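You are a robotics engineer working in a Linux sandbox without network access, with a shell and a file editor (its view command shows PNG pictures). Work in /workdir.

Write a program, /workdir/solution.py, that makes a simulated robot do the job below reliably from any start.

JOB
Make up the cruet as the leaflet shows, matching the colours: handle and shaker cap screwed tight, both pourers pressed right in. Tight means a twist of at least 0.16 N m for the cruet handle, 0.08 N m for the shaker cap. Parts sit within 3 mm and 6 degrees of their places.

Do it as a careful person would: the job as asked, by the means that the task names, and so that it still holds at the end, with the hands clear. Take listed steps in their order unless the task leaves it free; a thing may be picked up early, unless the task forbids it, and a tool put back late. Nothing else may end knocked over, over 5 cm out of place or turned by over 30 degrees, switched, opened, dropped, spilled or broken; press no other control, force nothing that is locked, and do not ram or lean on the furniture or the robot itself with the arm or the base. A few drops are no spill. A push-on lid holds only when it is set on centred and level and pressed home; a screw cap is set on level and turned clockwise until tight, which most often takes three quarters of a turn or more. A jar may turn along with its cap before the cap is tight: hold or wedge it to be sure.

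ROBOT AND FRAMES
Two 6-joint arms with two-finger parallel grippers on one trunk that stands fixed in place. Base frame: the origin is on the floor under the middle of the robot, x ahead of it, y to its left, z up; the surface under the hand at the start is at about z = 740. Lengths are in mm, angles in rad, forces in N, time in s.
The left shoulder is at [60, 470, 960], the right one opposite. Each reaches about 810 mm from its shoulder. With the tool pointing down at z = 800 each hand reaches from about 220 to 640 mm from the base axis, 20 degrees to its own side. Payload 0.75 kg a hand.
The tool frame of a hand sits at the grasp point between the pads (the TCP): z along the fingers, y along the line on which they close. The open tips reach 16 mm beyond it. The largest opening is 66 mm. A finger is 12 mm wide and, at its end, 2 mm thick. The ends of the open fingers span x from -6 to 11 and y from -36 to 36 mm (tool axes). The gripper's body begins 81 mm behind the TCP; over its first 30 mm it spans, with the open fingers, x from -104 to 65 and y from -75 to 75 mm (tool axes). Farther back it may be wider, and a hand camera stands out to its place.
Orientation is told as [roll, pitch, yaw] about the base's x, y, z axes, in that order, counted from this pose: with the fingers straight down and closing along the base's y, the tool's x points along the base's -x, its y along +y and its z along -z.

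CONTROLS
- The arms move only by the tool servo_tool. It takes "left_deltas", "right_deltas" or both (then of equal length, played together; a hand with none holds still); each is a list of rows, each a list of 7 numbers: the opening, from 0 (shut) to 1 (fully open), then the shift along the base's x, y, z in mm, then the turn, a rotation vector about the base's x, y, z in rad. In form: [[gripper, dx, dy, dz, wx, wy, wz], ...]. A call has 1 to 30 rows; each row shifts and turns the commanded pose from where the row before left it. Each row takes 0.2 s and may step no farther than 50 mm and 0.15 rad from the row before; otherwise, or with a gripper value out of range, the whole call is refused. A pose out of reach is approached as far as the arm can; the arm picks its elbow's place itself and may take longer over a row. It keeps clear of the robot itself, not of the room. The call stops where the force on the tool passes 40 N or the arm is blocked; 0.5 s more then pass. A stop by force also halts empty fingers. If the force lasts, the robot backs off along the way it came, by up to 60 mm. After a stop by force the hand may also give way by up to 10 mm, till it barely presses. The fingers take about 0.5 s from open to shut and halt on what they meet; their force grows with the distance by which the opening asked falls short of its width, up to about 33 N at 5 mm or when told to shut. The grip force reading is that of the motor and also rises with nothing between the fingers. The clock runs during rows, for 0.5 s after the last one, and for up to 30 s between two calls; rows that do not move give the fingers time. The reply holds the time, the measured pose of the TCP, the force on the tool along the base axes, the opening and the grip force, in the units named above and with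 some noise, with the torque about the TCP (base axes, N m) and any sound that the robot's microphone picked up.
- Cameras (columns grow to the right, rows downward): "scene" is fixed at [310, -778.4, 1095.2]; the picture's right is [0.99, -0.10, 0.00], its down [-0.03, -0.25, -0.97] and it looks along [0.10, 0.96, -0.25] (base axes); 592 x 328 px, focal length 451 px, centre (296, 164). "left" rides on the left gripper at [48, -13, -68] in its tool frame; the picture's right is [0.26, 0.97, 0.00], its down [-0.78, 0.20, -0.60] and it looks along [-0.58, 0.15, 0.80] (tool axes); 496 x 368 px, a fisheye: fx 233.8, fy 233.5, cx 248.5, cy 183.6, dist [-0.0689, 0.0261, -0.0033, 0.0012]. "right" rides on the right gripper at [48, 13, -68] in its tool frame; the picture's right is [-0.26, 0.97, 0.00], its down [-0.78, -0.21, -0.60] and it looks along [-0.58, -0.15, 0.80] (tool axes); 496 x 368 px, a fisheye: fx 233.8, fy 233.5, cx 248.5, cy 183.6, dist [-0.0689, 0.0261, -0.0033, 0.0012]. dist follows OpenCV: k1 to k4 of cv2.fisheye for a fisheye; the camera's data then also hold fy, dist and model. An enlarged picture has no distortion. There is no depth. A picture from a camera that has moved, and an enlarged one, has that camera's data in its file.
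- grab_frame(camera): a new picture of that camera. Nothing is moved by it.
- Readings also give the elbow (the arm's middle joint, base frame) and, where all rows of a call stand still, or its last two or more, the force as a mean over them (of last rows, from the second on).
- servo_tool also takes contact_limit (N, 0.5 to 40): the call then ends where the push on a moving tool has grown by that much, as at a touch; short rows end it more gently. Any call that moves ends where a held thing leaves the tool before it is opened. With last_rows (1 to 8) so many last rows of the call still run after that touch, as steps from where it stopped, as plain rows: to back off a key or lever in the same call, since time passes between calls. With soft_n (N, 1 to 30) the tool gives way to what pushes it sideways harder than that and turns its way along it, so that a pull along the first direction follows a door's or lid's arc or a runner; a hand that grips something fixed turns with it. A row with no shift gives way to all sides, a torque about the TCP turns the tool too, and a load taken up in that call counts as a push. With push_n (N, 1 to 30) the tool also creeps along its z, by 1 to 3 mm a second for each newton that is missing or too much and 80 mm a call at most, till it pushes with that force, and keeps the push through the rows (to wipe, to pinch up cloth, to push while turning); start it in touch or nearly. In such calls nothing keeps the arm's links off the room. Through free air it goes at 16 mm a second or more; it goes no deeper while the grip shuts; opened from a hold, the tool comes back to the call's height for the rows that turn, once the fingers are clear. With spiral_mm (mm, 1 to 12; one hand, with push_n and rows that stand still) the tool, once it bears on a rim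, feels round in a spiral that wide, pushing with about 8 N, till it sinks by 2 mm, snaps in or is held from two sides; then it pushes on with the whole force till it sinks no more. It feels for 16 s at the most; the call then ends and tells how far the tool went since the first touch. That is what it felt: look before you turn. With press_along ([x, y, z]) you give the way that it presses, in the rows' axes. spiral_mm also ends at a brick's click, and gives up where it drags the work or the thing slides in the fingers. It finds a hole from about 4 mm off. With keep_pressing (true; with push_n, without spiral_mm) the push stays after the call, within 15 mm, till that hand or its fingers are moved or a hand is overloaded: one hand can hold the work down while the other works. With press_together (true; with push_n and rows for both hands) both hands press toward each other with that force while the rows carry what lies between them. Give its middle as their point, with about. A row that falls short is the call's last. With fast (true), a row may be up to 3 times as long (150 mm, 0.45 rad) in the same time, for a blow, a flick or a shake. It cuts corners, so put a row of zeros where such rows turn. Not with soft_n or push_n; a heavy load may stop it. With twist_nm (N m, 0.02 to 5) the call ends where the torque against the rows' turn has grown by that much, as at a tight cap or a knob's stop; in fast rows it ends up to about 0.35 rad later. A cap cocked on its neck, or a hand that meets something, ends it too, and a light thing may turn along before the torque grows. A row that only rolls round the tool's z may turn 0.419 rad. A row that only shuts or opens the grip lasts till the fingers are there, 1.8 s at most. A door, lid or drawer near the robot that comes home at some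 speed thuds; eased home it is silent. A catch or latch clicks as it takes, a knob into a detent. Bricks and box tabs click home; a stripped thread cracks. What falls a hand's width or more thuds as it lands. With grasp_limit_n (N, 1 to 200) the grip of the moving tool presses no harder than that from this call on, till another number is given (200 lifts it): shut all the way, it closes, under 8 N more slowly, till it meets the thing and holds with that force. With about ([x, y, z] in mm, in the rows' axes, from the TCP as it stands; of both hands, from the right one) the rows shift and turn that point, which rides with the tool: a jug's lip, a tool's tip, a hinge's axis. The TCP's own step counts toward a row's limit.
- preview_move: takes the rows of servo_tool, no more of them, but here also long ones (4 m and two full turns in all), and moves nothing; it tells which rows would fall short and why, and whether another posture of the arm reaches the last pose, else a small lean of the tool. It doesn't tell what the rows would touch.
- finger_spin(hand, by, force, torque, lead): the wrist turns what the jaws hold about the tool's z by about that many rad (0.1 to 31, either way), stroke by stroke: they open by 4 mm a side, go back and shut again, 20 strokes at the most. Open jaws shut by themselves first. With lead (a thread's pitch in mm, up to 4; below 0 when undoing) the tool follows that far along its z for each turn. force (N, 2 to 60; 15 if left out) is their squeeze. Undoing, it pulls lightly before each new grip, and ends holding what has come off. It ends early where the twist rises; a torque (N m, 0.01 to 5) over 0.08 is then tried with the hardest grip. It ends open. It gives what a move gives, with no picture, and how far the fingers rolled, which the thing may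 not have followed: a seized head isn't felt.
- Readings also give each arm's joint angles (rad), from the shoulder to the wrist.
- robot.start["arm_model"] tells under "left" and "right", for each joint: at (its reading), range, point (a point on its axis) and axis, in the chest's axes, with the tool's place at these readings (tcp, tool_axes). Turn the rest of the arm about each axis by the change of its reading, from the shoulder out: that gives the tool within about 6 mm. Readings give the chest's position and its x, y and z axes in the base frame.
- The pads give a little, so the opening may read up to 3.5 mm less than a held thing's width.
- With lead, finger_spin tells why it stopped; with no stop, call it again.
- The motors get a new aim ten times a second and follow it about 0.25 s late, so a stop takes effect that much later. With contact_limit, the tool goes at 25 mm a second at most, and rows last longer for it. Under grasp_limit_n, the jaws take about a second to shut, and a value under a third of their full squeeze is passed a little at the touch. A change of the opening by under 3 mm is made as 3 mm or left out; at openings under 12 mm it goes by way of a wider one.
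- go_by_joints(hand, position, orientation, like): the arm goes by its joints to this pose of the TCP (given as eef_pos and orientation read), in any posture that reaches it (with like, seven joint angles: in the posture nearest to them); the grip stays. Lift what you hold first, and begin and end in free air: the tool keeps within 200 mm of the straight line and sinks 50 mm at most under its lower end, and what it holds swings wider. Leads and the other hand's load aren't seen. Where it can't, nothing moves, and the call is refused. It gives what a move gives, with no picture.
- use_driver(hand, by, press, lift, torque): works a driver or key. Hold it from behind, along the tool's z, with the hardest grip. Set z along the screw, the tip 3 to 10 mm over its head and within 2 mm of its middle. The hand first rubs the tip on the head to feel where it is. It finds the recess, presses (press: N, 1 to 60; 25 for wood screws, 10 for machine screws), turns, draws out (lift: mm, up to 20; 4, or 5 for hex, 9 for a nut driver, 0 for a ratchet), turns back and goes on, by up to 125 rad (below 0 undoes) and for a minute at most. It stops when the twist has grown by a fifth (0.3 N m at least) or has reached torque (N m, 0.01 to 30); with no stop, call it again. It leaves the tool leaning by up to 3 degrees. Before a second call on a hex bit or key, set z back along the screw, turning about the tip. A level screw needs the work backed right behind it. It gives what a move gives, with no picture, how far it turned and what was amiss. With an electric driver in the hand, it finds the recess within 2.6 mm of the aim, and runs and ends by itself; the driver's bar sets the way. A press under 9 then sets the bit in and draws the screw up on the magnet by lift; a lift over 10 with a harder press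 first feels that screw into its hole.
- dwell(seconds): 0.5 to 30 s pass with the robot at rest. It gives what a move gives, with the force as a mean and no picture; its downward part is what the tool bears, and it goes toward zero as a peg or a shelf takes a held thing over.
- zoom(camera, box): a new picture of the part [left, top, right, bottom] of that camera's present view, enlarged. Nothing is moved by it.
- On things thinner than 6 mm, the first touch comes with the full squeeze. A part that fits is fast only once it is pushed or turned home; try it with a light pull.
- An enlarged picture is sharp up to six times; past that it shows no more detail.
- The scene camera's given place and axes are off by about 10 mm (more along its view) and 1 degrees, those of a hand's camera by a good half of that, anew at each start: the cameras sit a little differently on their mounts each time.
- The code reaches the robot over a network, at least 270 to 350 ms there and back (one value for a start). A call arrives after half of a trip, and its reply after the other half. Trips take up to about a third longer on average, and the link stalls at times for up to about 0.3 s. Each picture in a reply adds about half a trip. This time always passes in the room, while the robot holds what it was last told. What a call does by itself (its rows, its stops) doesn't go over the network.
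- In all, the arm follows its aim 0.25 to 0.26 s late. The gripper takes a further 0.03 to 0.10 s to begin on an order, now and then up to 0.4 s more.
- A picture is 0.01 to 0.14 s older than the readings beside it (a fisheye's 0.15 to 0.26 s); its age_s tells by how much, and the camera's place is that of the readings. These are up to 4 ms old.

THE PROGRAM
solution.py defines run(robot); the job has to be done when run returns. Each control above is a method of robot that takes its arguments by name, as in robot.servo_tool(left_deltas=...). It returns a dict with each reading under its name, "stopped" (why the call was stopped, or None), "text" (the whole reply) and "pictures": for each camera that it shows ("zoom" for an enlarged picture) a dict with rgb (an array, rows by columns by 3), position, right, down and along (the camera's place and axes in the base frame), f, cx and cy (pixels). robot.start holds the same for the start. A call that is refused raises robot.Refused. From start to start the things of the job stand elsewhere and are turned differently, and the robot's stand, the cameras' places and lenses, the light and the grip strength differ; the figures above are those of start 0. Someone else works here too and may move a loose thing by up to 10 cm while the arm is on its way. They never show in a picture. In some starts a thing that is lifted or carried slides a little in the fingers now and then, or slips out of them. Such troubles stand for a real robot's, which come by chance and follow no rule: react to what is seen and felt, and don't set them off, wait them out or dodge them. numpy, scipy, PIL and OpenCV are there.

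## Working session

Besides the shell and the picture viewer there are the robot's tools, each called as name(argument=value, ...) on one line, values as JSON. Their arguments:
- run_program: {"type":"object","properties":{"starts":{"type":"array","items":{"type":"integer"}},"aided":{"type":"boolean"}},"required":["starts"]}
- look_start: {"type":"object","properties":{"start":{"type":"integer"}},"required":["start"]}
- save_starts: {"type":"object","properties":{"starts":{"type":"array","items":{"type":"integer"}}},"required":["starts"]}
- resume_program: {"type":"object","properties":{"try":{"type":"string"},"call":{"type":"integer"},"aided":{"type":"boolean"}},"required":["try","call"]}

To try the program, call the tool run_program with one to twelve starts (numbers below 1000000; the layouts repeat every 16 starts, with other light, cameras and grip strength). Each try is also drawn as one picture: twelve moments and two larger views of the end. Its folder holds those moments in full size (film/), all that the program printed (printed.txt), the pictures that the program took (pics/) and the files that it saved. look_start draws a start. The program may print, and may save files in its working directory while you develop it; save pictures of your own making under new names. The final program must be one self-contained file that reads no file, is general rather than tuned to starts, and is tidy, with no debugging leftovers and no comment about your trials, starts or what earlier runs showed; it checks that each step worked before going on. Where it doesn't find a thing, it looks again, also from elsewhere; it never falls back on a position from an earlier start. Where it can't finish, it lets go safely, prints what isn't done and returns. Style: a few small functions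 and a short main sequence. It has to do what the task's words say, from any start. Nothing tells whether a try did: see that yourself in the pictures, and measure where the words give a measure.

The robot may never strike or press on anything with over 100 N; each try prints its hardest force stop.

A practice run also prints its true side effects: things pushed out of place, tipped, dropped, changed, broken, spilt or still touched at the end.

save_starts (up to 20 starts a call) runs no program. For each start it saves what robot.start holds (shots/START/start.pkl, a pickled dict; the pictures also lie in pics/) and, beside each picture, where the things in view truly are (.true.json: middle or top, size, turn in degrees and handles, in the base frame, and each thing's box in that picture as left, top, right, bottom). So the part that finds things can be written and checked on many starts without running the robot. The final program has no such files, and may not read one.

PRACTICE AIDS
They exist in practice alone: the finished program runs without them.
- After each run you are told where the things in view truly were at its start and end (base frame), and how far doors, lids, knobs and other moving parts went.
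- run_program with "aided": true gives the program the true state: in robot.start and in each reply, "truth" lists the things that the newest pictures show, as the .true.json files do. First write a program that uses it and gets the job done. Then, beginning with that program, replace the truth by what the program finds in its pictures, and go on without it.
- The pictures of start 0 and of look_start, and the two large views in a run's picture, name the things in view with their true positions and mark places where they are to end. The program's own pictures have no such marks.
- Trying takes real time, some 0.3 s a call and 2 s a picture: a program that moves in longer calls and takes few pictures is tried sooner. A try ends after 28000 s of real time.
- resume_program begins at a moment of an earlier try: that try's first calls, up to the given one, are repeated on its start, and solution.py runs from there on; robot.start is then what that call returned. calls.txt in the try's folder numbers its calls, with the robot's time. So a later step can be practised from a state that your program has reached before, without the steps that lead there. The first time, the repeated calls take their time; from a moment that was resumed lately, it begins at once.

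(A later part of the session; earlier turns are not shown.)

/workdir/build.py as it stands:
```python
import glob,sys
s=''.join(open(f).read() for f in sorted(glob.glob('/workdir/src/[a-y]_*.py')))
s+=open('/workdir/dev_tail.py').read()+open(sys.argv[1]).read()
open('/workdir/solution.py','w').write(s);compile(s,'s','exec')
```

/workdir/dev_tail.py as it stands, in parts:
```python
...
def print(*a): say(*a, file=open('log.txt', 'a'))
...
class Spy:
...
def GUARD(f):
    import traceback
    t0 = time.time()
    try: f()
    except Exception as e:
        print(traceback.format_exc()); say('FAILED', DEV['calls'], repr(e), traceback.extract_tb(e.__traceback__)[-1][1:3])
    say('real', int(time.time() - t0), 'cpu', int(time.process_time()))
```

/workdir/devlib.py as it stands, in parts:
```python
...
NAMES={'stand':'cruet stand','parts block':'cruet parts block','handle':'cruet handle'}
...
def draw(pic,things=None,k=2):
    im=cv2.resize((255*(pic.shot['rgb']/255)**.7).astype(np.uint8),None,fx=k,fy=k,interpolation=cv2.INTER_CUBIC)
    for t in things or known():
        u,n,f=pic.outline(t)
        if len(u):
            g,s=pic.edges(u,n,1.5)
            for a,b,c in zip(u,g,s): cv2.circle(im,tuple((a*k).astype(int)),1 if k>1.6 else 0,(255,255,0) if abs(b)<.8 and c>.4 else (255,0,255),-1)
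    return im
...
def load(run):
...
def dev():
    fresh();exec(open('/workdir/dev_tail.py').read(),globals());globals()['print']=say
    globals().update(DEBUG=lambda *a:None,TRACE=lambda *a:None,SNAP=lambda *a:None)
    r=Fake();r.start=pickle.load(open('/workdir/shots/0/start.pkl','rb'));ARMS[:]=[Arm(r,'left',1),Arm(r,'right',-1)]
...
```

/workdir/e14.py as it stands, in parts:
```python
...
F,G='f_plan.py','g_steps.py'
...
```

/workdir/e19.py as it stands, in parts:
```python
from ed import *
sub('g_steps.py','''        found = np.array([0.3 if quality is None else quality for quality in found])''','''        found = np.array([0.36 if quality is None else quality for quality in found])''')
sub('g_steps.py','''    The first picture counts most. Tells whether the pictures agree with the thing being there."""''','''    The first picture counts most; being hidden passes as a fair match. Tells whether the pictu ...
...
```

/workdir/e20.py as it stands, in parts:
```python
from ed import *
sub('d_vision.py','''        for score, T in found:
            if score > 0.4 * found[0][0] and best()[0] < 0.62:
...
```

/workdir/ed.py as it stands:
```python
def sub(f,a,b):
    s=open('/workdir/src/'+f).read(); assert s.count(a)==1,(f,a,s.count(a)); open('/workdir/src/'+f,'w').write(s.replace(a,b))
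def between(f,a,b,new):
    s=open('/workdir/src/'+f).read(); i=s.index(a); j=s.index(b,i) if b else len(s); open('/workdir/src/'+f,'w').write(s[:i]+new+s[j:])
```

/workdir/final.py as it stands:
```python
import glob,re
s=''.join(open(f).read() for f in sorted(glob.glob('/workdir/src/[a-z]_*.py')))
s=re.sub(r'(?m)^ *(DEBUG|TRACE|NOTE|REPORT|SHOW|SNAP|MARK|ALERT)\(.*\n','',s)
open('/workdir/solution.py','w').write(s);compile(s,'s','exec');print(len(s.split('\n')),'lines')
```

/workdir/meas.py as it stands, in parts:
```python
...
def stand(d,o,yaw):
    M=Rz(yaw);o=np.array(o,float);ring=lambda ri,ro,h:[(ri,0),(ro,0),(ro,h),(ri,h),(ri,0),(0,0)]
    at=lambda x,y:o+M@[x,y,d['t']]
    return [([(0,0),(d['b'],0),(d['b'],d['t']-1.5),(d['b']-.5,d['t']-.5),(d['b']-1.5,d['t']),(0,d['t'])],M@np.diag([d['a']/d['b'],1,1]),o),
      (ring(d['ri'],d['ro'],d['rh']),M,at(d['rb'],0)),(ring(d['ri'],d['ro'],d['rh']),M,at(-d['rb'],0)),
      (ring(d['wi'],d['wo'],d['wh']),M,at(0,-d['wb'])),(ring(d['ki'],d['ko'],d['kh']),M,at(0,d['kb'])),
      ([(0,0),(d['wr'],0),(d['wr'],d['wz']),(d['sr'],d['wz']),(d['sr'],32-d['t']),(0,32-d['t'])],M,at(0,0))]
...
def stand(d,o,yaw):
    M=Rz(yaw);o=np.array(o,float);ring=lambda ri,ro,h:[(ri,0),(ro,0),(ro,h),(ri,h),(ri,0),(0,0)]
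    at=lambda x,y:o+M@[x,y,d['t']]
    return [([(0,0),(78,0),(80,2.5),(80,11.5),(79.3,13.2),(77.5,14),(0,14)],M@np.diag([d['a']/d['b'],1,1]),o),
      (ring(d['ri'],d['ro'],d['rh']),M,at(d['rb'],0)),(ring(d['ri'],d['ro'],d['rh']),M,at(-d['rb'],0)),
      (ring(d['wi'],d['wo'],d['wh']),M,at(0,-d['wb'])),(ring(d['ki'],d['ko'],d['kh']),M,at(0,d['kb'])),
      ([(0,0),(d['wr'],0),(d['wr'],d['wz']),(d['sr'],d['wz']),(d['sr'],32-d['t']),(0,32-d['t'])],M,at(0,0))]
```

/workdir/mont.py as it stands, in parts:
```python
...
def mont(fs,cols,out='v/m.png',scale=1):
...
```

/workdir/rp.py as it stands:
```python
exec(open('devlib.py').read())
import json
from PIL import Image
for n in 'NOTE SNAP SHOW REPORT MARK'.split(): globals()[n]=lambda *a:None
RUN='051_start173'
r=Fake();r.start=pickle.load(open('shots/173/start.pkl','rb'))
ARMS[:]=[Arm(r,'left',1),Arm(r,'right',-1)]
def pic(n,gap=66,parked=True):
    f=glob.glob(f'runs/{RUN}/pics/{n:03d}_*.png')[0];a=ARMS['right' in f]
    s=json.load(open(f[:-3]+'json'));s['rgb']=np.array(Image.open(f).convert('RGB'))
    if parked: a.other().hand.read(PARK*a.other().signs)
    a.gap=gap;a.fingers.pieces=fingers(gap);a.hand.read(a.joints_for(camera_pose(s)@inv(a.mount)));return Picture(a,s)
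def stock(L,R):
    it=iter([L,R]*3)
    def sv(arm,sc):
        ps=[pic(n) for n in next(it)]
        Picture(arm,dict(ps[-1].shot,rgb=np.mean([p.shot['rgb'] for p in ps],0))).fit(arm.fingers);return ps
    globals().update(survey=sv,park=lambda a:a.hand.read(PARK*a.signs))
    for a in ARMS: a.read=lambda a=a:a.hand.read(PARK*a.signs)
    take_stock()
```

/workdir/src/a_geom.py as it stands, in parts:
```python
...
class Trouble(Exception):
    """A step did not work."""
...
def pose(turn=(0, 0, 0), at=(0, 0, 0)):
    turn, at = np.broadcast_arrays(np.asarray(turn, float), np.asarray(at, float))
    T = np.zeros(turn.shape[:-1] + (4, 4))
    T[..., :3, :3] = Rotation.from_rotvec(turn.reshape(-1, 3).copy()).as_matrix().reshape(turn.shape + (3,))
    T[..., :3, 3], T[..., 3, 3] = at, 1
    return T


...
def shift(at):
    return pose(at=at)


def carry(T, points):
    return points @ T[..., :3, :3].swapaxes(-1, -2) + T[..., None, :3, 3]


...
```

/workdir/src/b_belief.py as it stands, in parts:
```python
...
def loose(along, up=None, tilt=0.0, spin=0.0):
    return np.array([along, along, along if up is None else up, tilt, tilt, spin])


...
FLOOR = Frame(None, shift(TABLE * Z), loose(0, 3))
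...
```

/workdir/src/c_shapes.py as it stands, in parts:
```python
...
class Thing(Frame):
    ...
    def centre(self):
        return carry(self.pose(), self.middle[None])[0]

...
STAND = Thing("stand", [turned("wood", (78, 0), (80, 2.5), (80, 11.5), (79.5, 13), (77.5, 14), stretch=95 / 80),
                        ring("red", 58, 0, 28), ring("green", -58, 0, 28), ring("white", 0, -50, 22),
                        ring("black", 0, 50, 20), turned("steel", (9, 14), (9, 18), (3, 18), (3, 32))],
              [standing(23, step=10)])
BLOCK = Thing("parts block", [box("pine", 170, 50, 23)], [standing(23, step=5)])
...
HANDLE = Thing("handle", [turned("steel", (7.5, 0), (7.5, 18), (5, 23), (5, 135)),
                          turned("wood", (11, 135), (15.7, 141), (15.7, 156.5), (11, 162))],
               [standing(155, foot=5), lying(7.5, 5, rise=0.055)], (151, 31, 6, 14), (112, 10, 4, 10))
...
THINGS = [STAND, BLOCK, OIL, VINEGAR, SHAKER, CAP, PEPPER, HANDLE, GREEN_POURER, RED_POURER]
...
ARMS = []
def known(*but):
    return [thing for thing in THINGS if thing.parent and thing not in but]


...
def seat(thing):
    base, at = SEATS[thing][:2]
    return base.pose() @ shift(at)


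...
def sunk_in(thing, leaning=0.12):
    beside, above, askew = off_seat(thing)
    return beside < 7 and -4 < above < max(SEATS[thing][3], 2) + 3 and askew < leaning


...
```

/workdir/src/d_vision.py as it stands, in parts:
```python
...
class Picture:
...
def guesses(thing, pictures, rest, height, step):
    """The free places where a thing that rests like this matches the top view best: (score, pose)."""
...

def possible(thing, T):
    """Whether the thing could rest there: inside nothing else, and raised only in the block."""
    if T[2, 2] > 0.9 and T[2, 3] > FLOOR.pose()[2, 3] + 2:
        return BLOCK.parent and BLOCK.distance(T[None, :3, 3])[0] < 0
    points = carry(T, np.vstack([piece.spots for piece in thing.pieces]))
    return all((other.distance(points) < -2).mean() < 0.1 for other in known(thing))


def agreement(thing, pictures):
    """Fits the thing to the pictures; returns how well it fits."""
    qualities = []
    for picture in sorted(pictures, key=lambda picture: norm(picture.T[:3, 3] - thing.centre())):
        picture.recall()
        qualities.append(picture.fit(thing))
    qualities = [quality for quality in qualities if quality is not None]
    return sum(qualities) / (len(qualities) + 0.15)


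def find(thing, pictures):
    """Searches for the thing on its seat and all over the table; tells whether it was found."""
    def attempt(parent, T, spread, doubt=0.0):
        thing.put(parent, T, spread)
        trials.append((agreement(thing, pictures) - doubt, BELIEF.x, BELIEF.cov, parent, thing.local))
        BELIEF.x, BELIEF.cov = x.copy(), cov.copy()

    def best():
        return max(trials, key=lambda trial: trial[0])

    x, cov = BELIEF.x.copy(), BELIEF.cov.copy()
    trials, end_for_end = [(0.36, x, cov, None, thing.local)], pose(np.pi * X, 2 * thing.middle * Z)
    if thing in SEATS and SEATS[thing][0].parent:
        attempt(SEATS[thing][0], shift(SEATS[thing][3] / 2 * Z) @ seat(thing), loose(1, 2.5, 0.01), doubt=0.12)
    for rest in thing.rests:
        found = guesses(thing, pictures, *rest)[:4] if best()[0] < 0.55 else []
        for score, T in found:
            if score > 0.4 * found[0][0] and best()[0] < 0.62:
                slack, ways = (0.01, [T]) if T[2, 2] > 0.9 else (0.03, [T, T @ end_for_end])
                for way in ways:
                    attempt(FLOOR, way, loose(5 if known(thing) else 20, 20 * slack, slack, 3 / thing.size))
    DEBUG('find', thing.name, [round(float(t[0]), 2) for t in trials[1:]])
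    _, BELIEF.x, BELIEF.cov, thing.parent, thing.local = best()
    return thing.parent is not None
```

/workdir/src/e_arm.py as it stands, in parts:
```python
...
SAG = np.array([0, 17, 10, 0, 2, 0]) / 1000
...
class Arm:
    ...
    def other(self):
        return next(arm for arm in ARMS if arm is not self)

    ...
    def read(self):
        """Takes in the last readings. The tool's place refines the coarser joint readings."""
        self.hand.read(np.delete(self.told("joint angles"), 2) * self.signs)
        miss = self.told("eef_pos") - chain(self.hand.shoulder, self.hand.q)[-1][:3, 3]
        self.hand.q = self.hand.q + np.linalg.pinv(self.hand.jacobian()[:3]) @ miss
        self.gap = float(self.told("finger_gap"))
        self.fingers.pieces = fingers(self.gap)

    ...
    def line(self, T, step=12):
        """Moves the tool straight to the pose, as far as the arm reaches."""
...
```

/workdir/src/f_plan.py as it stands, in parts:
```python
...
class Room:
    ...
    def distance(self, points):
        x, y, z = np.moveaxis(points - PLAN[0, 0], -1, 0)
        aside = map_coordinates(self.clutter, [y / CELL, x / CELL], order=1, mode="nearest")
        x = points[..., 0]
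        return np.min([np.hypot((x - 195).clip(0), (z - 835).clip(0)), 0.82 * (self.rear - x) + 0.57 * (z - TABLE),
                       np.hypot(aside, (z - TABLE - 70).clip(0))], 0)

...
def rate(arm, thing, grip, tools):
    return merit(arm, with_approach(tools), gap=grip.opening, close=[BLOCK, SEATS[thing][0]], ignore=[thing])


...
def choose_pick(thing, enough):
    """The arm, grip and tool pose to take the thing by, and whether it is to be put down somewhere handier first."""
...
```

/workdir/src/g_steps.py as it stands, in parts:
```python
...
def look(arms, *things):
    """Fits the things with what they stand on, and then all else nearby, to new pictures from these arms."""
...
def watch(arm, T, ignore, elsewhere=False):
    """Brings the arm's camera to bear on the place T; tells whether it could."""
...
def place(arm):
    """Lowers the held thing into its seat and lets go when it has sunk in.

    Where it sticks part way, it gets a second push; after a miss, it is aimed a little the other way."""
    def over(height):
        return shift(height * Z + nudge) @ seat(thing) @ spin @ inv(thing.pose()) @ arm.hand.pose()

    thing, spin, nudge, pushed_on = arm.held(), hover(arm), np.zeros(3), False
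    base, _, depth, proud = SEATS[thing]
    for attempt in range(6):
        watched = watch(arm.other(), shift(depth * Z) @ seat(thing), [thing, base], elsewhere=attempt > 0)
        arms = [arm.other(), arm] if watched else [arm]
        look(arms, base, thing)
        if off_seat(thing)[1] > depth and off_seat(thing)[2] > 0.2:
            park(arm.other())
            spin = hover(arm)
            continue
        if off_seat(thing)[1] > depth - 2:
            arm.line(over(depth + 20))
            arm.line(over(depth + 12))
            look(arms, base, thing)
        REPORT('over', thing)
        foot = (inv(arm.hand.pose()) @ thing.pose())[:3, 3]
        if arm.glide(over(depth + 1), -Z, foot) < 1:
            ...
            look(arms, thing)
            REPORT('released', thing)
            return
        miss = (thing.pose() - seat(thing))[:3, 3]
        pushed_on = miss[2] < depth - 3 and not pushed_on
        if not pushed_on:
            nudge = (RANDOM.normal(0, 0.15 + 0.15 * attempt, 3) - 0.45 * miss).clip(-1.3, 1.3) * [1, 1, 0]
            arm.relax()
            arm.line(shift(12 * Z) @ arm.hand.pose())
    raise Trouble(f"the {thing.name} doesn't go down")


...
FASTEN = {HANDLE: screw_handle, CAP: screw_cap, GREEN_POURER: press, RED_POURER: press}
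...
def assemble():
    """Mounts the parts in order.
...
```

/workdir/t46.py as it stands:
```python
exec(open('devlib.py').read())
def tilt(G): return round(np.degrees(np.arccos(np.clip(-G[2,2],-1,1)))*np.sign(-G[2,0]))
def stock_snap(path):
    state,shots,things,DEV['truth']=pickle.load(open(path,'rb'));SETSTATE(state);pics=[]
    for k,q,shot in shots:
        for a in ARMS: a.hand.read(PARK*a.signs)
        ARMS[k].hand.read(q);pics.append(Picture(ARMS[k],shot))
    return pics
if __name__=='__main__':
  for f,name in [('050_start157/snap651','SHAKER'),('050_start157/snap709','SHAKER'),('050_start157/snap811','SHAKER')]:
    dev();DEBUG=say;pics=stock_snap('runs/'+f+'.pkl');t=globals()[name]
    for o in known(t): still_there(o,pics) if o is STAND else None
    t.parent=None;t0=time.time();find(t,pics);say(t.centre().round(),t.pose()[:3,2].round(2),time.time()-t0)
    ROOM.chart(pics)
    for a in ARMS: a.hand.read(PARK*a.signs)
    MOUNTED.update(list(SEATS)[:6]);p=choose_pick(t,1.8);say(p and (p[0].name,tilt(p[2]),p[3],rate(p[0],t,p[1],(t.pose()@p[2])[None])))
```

```bash
cd /workdir; cp -r src src_old10; cat > e23.py <<'E'
from ed import *
between('d_vision.py','def possible(thing, T):','def agreement(','''def possible(thing, T):
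    """Whether the thing could rest there: inside nothing else, and raised only in the block or lying on it or the stand."""
    raised = carry(T, thing.skin)[:, 2].min() - FLOOR.pose()[2, 3] > 2
    if raised and T[2, 2] > 0.9:
        return BLOCK.parent and BLOCK.distance(T[None, :3, 3])[0] < 0
    points = carry(T, np.vstack([piece.spots for piece in thing.pieces]))
    borne = not raised or any(other.distance(points).min() < 10 for other in (STAND, BLOCK) if other.parent)
    return borne and all((other.distance(points) < -2).mean() < 0.1 for other in known(thing))


''')
between('d_vision.py','    for rest in thing.rests:\n',"    DEBUG('find'",'''    for prop, (rest, height, step) in [(0, rest) for rest in thing.rests] + [(20, rest) for rest in thing.rests[1:]]:
        found = guesses(thing, pictures, shift(prop * Z) @ rest, height + prop, step)[:4] if best()[0] < 0.55 else []
        up, tilt = (8, 0.12) if prop else (0.2, 0.01) if rest[2, 2] > 0.9 else (0.6, 0.03)
        for score, T in found:
            if score > 0.4 * found[0][0] and best()[0] < 0.62:
                for way in [T] if rest[2, 2] > 0.9 else [T, T @ end_for_end]:
                    attempt(FLOOR, way, loose(5 if known(thing) else 20, up, tilt, 3 / thing.size), doubt=0.1 * bool(prop))
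''')
sub('d_vision.py','''    """Searches for the thing on its seat and all over the table; tells whether it was found."""''','''    """Searches for the thing on its seat, all over the table and propped on other things; tells whether it was found."""''')
sub('g_steps.py','''        look(arms, base, thing)
        DEBUG('  down',''','''        look(arms, base, thing)
        if thing is HANDLE and sunk_in(thing, leaning=0.2) and watch(arm.other(), mouth, [thing, base], elsewhere=True):
            look([arm.other(), arm], base, thing)
        DEBUG('  down',''')
sub('g_steps.py','''        watched = watch(arm.other(), shift(depth * Z) @ seat(thing), [thing, base], elsewhere=attempt > 0)
        arms = [arm.other(), arm] if watched else [arm]
''','''        mouth = shift(depth * Z) @ seat(thing)
        arms = [arm.other(), arm] if watch(arm.other(), mouth, [thing, base], elsewhere=attempt > 0) else [arm]
''')
sub('g_steps.py','''            arm.line(shift(12 * Z) @ arm.hand.pose())
    raise Trouble(f"the {thing.name} doesn't go down")''','''            arm.line(shift(max(12, depth + 3 - miss[2]) * Z) @ arm.hand.pose())
    raise Trouble(f"the {thing.name} doesn't go down")''')
sub('g_steps.py','''    Where it sticks part way, it gets a second push; after a miss, it is aimed a little the other way."""''','''    Where it sticks part way, it gets a second push; after a miss, it is aimed a little the other way.
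    The handle, which would topple if it stood behind its stud, is also checked from a second side."""''')
E
python3 e23.py; cat > t51.py <<'E'
exec(open('rp.py').read())
def tilt(G): return round(np.degrees(np.arccos(np.clip(-G[2,2],-1,1)))*np.sign(-G[2,0]))
D=DEBUG;DEBUG=lambda *a:None
stock([6,9,11,15,18,20],[25,28,31,35,38,40]);DEBUG=lambda *a:print(*a) if 'handle' in a else None
t=HANDLE
for L,R in (([164,166,168,172,174,176],[181,183,185,189,191,193]),([202,204,207,210,212,214],[219,221,223,226,229,231]),([240,242,244,247,249,252],[256,258,260,263,266,268])):
    t.parent=None;stock(L,R);print((t.centre()-STAND.centre()+[366,126,756]).round(),t.pose()[:3,2].round(2),'true 314 85 761')
    p=choose_pick(t,1.8);print(p and (p[0].name,p[1].width,tilt(p[2]),p[3],rate(p[0],t,p[1],(t.pose()@p[2])[None]).round(2)))
NOTE=lambda t,s,f:print('   ',t.name,s,np.round([-1 if q is None else q for q in f],2))
p=pic(272,45);ARMS[1].picture=lambda:p;look([ARMS[1]],t);mont([draw(p,[t])],1)
E
cat > t52.py <<'E'
exec(open('t46.py').read().split("if __name__")[0])
for d in sorted(glob.glob('runs/050_*'))[int(sys.argv[1])::int(sys.argv[2])]:
    dev();pics=stock_snap(sorted(glob.glob(d+'/snap0*.pkl'))[0]);out=[]
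    DEBUG=lambda *a:out.append('%s %s'%(a[1][:5],a[2])) if a[0]=='find' and len(a[2])>4 else None
    any(find(STAND,[p]) for p in pics);agreement(STAND,pics)
    for t in THINGS[1:]: find(t,pics)
    T=DEV['truth'];off=STAND.centre()-T['cruet stand']['centre']
    say(d,[int(norm(t.centre()-off-T[NAMES.get(t.name,t.name)]['centre'])) if t.parent else None for t in THINGS],out,flush=True)
E
export OMP_NUM_THREADS=1; (python3 t52.py 0 1 > v/t52.txt 2>&1 &) ; time python3 t51.py; cat v/t52.txt
```

```text
find handle [0.02, 0.48, 0.25, 0.34, 0.19, 0.53, 0.25, 0.19, 0.22, 0.15, 0.22, 0.2, 0.15]
[313.  86. 760.] [-0.67 -0.75 -0.03] true 314 85 761
 fetch handle 2.36
('right', 31, -75, False, array([1.]))
find handle [0.03, 0.34, 0.19, 0.46, 0.25, 0.46, 0.24, 0.17, 0.19, 0.15, 0.26, 0.19, 0.14]
[313.  84. 764.] [-0.67 -0.75 -0.02] true 314 85 761
 fetch handle 2.36
('right', 31, -75, False, array([1.]))
find handle [0.02, 0.37, 0.18, 0.47, 0.22, 0.55, 0.25, 0.18, 0.2, 0.16, 0.24, 0.19, 0.21]
[314.  84. 762.] [-0.67 -0.74 -0.06] true 314 85 761
 fetch handle 2.36
('right', 31, -75, False, array([1.]))
    handle 1 [0.59]
    handle 3 [0.61]
    handle 8 [0.66]
runs/050_start144 [0, 2, 2, 5, 2, 2, 5, 5, 5, 4] ['red p [0.27, 0.42, 0.35, 0.19, 0.12, 0.22, 0.15, 0.19, 0.19]']
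runs/050_start145 [0, 0, 2, 2, 1, 1, 4, 3, 2, 1] []
runs/050_start147 [0, 0, 2, 1, 1, 1, 2, 2, 1, 2] ['peppe [-0.01, 0.58, 0.22, 0.3, 0.32]', 'green [0.26, 0.54, 0.29, 0.19, 0.09, 0.23, 0.16, 0.21, 0.21, 0.14, 0.19]', 'red p [0.1, 0.45, 0.36, 0.16, 0.29, 0.24, 0.14, 0.18, 0.17, 0.16, 0.14]']
runs/050_start148 [0, 1, 1, 1, 0, 1, 1, 1, 1, 2] ['handl [0.09, 0.58, 0.36, 0.28, 0.29]', 'red p [0.23, 0.6, 0.34, 0.4, 0.17]']
real	1m42.064s
user	1m33.041s
sys	0m1.142s
```

View /workdir/v/m.png

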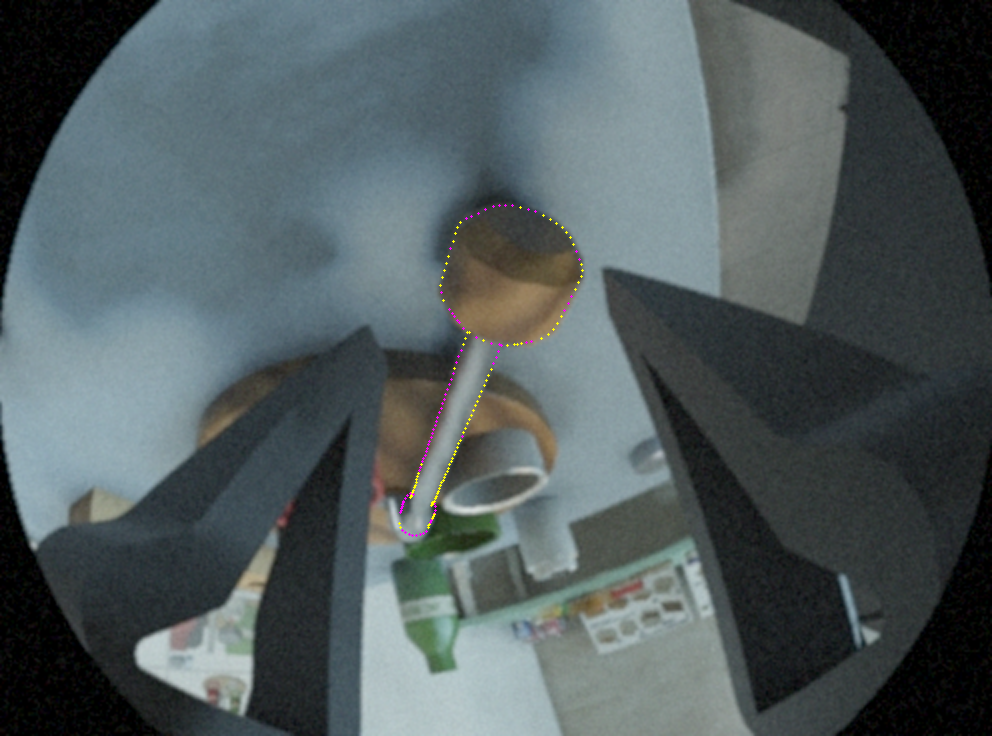

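```bash
cd /workdir; python3 - <<'E'
from ed import *
sub('d_vision.py','doubt=0.1 * bool(prop))','doubt=0.05 * bool(prop))')
E
cat > m3.py <<'E'
def main():
    def stop(t): raise RuntimeError('placed')
    FASTEN[HANDLE] = stop
    assemble()
def run(robot):
    robot = Spy(robot); now = robot.start
    robot.start = pickle.load(open('/workdir/shots/173/start.pkl', 'rb'))
    ARMS[:] = [Arm(robot, 'left', 1), Arm(robot, 'right', -1)]
    for a in ARMS:
        a.reply = now; a.read(); a.aim = a.hand.q - SAG
    GUARD(main)
E
python3 build.py m3.py; tail -3 runs/051_start173/calls.txt; cat v/t52.txt
```

```text
233 555.6 s servo_tool
234 555.9 s grab_frame
235 560.9 s servo_tool
runs/050_start144 [0, 2, 2, 5, 2, 2, 5, 5, 5, 4] ['red p [0.27, 0.42, 0.35, 0.19, 0.12, 0.22, 0.15, 0.19, 0.19]']
runs/050_start145 [0, 0, 2, 2, 1, 1, 4, 3, 2, 1] []
runs/050_start147 [0, 0, 2, 1, 1, 1, 2, 2, 1, 2] ['peppe [-0.01, 0.58, 0.22, 0.3, 0.32]', 'green [0.26, 0.54, 0.29, 0.19, 0.09, 0.23, 0.16, 0.21, 0.21, 0.14, 0.19]', 'red p [0.1, 0.45, 0.36, 0.16, 0.29, 0.24, 0.14, 0.18, 0.17, 0.16, 0.14]']
runs/050_start148 [0, 1, 1, 1, 0, 1, 1, 1, 1, 2] ['handl [0.09, 0.58, 0.36, 0.28, 0.29]', 'red p [0.23, 0.6, 0.34, 0.4, 0.17]']
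runs/050_start149 [0, 2, 4, 2, 3, 2, 5, 3, 3, 3] []
```

resume_program(try="051_start173", call=235, aided=true)

```text
start 173: the program ran to its end; ended at 745 s after 87 calls; force stops 0; side effects: none; picture: runs/053_start173/film.png
truly, at the start (base frame, mm): cruet stand middle [366.0, 126.0, 756.0], turned -91.0 degrees; oil bottle middle [466.0, 307.0, 793.0], turned -8.0 degrees; vinegar bottle middle [527.0, -76.0, 793.0], turned 149.0 degrees; salt shaker middle [338.0, 269.0, 767.0], turned 41.0 degrees; pepper pot middle [415.0, -62.0, 769.0], turned -10.0 degrees; cruet handle middle [526.0, 115.0, 826.0], turned 88.0 degrees; green pourer middle [570.0, 269.0, 751.0], turned 31.0 degrees; red pourer middle [524.0, 55.0, 779.0], turned -92.0 degrees; shaker cap middle [245.0, 254.0, 747.0], turned 109.0 degrees; cruet parts block middle [526.0, 115.0, 751.0], turned -92.0 degrees; burner bar middle [533.0, -158.0, 775.0], turned -90.0 degrees; burner bar middle [533.0, -192.0, 775.0], turned -90.0 degrees; burner bar middle [533.0, -226.0, 775.0], turned -90.0 degrees; slotted block middle [533.0, -192.0, 751.0], turned -90.0 degrees; cruet leaflet middle [744.0, 110.0, 873.0], turned -83.0 degrees
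truly, at the end (base frame, mm): cruet stand middle [366.0, 126.0, 756.0], turned -91.0 degrees; oil bottle middle [466.0, 307.0, 793.0], turned -8.0 degrees; vinegar bottle middle [527.0, -76.0, 793.0], turned 149.0 degrees; salt shaker middle [338.0, 269.0, 767.0], turned 41.0 degrees; pepper pot middle [415.0, -62.0, 769.0], turned -10.0 degrees; cruet handle middle [366.0, 126.0, 843.0], turned 98.0 degrees; green pourer middle [570.0, 269.0, 751.0], turned 31.0 degrees; red pourer middle [524.0, 55.0, 779.0], turned -91.0 degrees; shaker cap middle [245.0, 254.0, 747.0], turned 109.0 degrees; cruet parts block middle [525.0, 115.0, 751.0], turned -91.0 degrees; cruet leaflet middle [744.0, 110.0, 873.0], turned -83.0 degrees; burner bar middle [533.0, -158.0, 775.0], turned -90.0 degrees; burner bar middle [533.0, -192.0, 775.0], turned -90.0 degrees; slotted block middle [533.0, -192.0, 751.0], turned -90.0 degrees; burner bar middle [533.0, -226.0, 775.0], turned -90.0 degrees
FAILED 87 RuntimeError('placed') (1742, 'stop')
real 239 cpu 59
```

```bash
cd /workdir; python3 final.py && python3 lint.py; awk 'length>125' solution.py; grep -n "DEBUG\|truth\|open(" solution.py; wc -l solution.py; cat v/t52.txt | tail -20
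```

```text
1627 lines
big place 39
unused _eye in outline
big fit 36
unused attr align
unused attr bias
unused attr edges
1626 solution.py
runs/050_start144 [0, 2, 2, 5, 2, 2, 5, 5, 5, 4] ['red p [0.27, 0.42, 0.35, 0.19, 0.12, 0.22, 0.15, 0.19, 0.19]']
runs/050_start145 [0, 0, 2, 2, 1, 1, 4, 3, 2, 1] []
runs/050_start147 [0, 0, 2, 1, 1, 1, 2, 2, 1, 2] ['peppe [-0.01, 0.58, 0.22, 0.3, 0.32]', 'green [0.26, 0.54, 0.29, 0.19, 0.09, 0.23, 0.16, 0.21, 0.21, 0.14, 0.19]', 'red p [0.1, 0.45, 0.36, 0.16, 0.29, 0.24, 0.14, 0.18, 0.17, 0.16, 0.14]']
runs/050_start148 [0, 1, 1, 1, 0, 1, 1, 1, 1, 2] ['handl [0.09, 0.58, 0.36, 0.28, 0.29]', 'red p [0.23, 0.6, 0.34, 0.4, 0.17]']
runs/050_start149 [0, 2, 4, 2, 3, 2, 5, 3, 3, 3] []
runs/050_start150 [0, 0, 1, 3, 1, 1, 2, 3, 3, 2] []
runs/050_start151 [0, 1, 1, 3, 1, 1, 2, 3, 1, 4] ['red p [0.23, 0.5, 0.39, 0.24, 0.25, 0.28, 0.22, 0.17, 0.22]']
runs/050_start154 [0, 1, 1, 1, 2, 2, 1, 4, 3, 2] []
runs/050_start157 [0, 1, 3, 3, 1, 2, 2, 3, 2, 2] ['peppe [0.16, 0.62, 0.43, 0.32, 0.27]']
runs/050_start158 [0, 1, 4, 3, 3, 3, 2, 3, 2, 2] ['oil b [-0.04, 0.55, 0.22, 0.24, 0.23, 0.23, 0.26, 0.26, 0.2, 0.2, 0.32, 0.26, 0.28, 0.25]', 'vineg [0.06, 0.57, 0.57, 0.28, 0.29]', 'salt  [-0.01, 0.57, 0.31, 0.31, 0.26]', 'peppe [0.09, 0.52, 0.42, 0.26, 0.24, 0.32, 0.31, 0.34, 0.32, 0.3, 0.31, 0.35, 0.35]', 'handl [0.01, 0.6, 0.41, 0.4, 0.25, 0.37, 0.39, 0.22, 0.25]', 'red p [0.29, 0.44, 0.27, 0.26, 0.21, 0.19, 0.25, 0.19, 0.23]']
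runs/050_start159 [0, 0, 4, 2, 1, 0, 2, 4, 2, 2] []
runs/050_start166 [0, 1, 1, 3, 1, 1, 1, 4, 3, 2] []
```

```bash
cd /workdir; diff final_v3.py solution.py
```

```text
724,725c724,726
<     """Whether the thing could rest there: inside nothing else, and raised only in the block."""
<     if T[2, 2] > 0.9 and T[2, 3] > FLOOR.pose()[2, 3] + 2:
---
>     """Whether the thing could rest there: inside nothing else, and raised only in the block or lying on it or the stand."""
>     raised = carry(T, thing.skin)[:, 2].min() - FLOOR.pose()[2, 3] > 2
>     if raised and T[2, 2] > 0.9:
728c729,730
<     return all((other.distance(points) < -2).mean() < 0.1 for other in known(thing))
---
>     borne = not raised or any(other.distance(points).min() < 10 for other in (STAND, BLOCK) if other.parent)
>     return borne and all((other.distance(points) < -2).mean() < 0.1 for other in known(thing))
742c744
<     """Searches for the thing on its seat and all over the table; tells whether it was found."""
---
>     """Searches for the thing on its seat, all over the table and propped on other things; tells whether it was found."""
755,756c757,759
<     for rest in thing.rests:
<         found = guesses(thing, pictures, *rest)[:4] if best()[0] < 0.55 else []
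---
>     for prop, (rest, height, step) in [(0, rest) for rest in thing.rests] + [(20, rest) for rest in thing.rests[1:]]:
>         found = guesses(thing, pictures, shift(prop * Z) @ rest, height + prop, step)[:4] if best()[0] < 0.55 else []
>         up, tilt = (8, 0.12) if prop else (0.2, 0.01) if rest[2, 2] > 0.9 else (0.6, 0.03)
759,761c762,763
<                 slack, ways = (0.01, [T]) if T[2, 2] > 0.9 else (0.03, [T, T @ end_for_end])
<                 for way in ways:
<                     attempt(FLOOR, way, loose(5 if known(thing) else 20, 20 * slack, slack, 3 / thing.size))
---
>                 for way in [T] if rest[2, 2] > 0.9 else [T, T @ end_for_end]:
>                     attempt(FLOOR, way, loose(5 if known(thing) else 20, up, tilt, 3 / thing.size), doubt=0.05 * bool(prop))
1402c1404,1405
<     Where it sticks part way, it gets a second push; after a miss, it is aimed a little the other way."""
---
>     Where it sticks part way, it gets a second push; after a miss, it is aimed a little the other way.
>     The handle, which would topple if it stood behind its stud, is also checked from a second side."""
1409,1410c1412,1413
<         watched = watch(arm.other(), shift(depth * Z) @ seat(thing), [thing, base], elsewhere=attempt > 0)
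<         arms = [arm.other(), arm] if watched else [arm]
---
>         mouth = shift(depth * Z) @ seat(thing)
>         arms = [arm.other(), arm] if watch(arm.other(), mouth, [thing, base], elsewhere=attempt > 0) else [arm]
1423a1427,1428
>         if thing is HANDLE and sunk_in(thing, leaning=0.2) and watch(arm.other(), mouth, [thing, base], elsewhere=True):
>             look([arm.other(), arm], base, thing)
1434c1439
<             arm.line(shift(12 * Z) @ arm.hand.pose())
---
>             arm.line(shift(max(12, depth + 3 - miss[2]) * Z) @ arm.hand.pose())
```

```bash
cd /workdir; cp solution.py final_v4.py; python3 -c "import ast;ast.parse(open('solution.py').read())"
```

```text
(no output)
```

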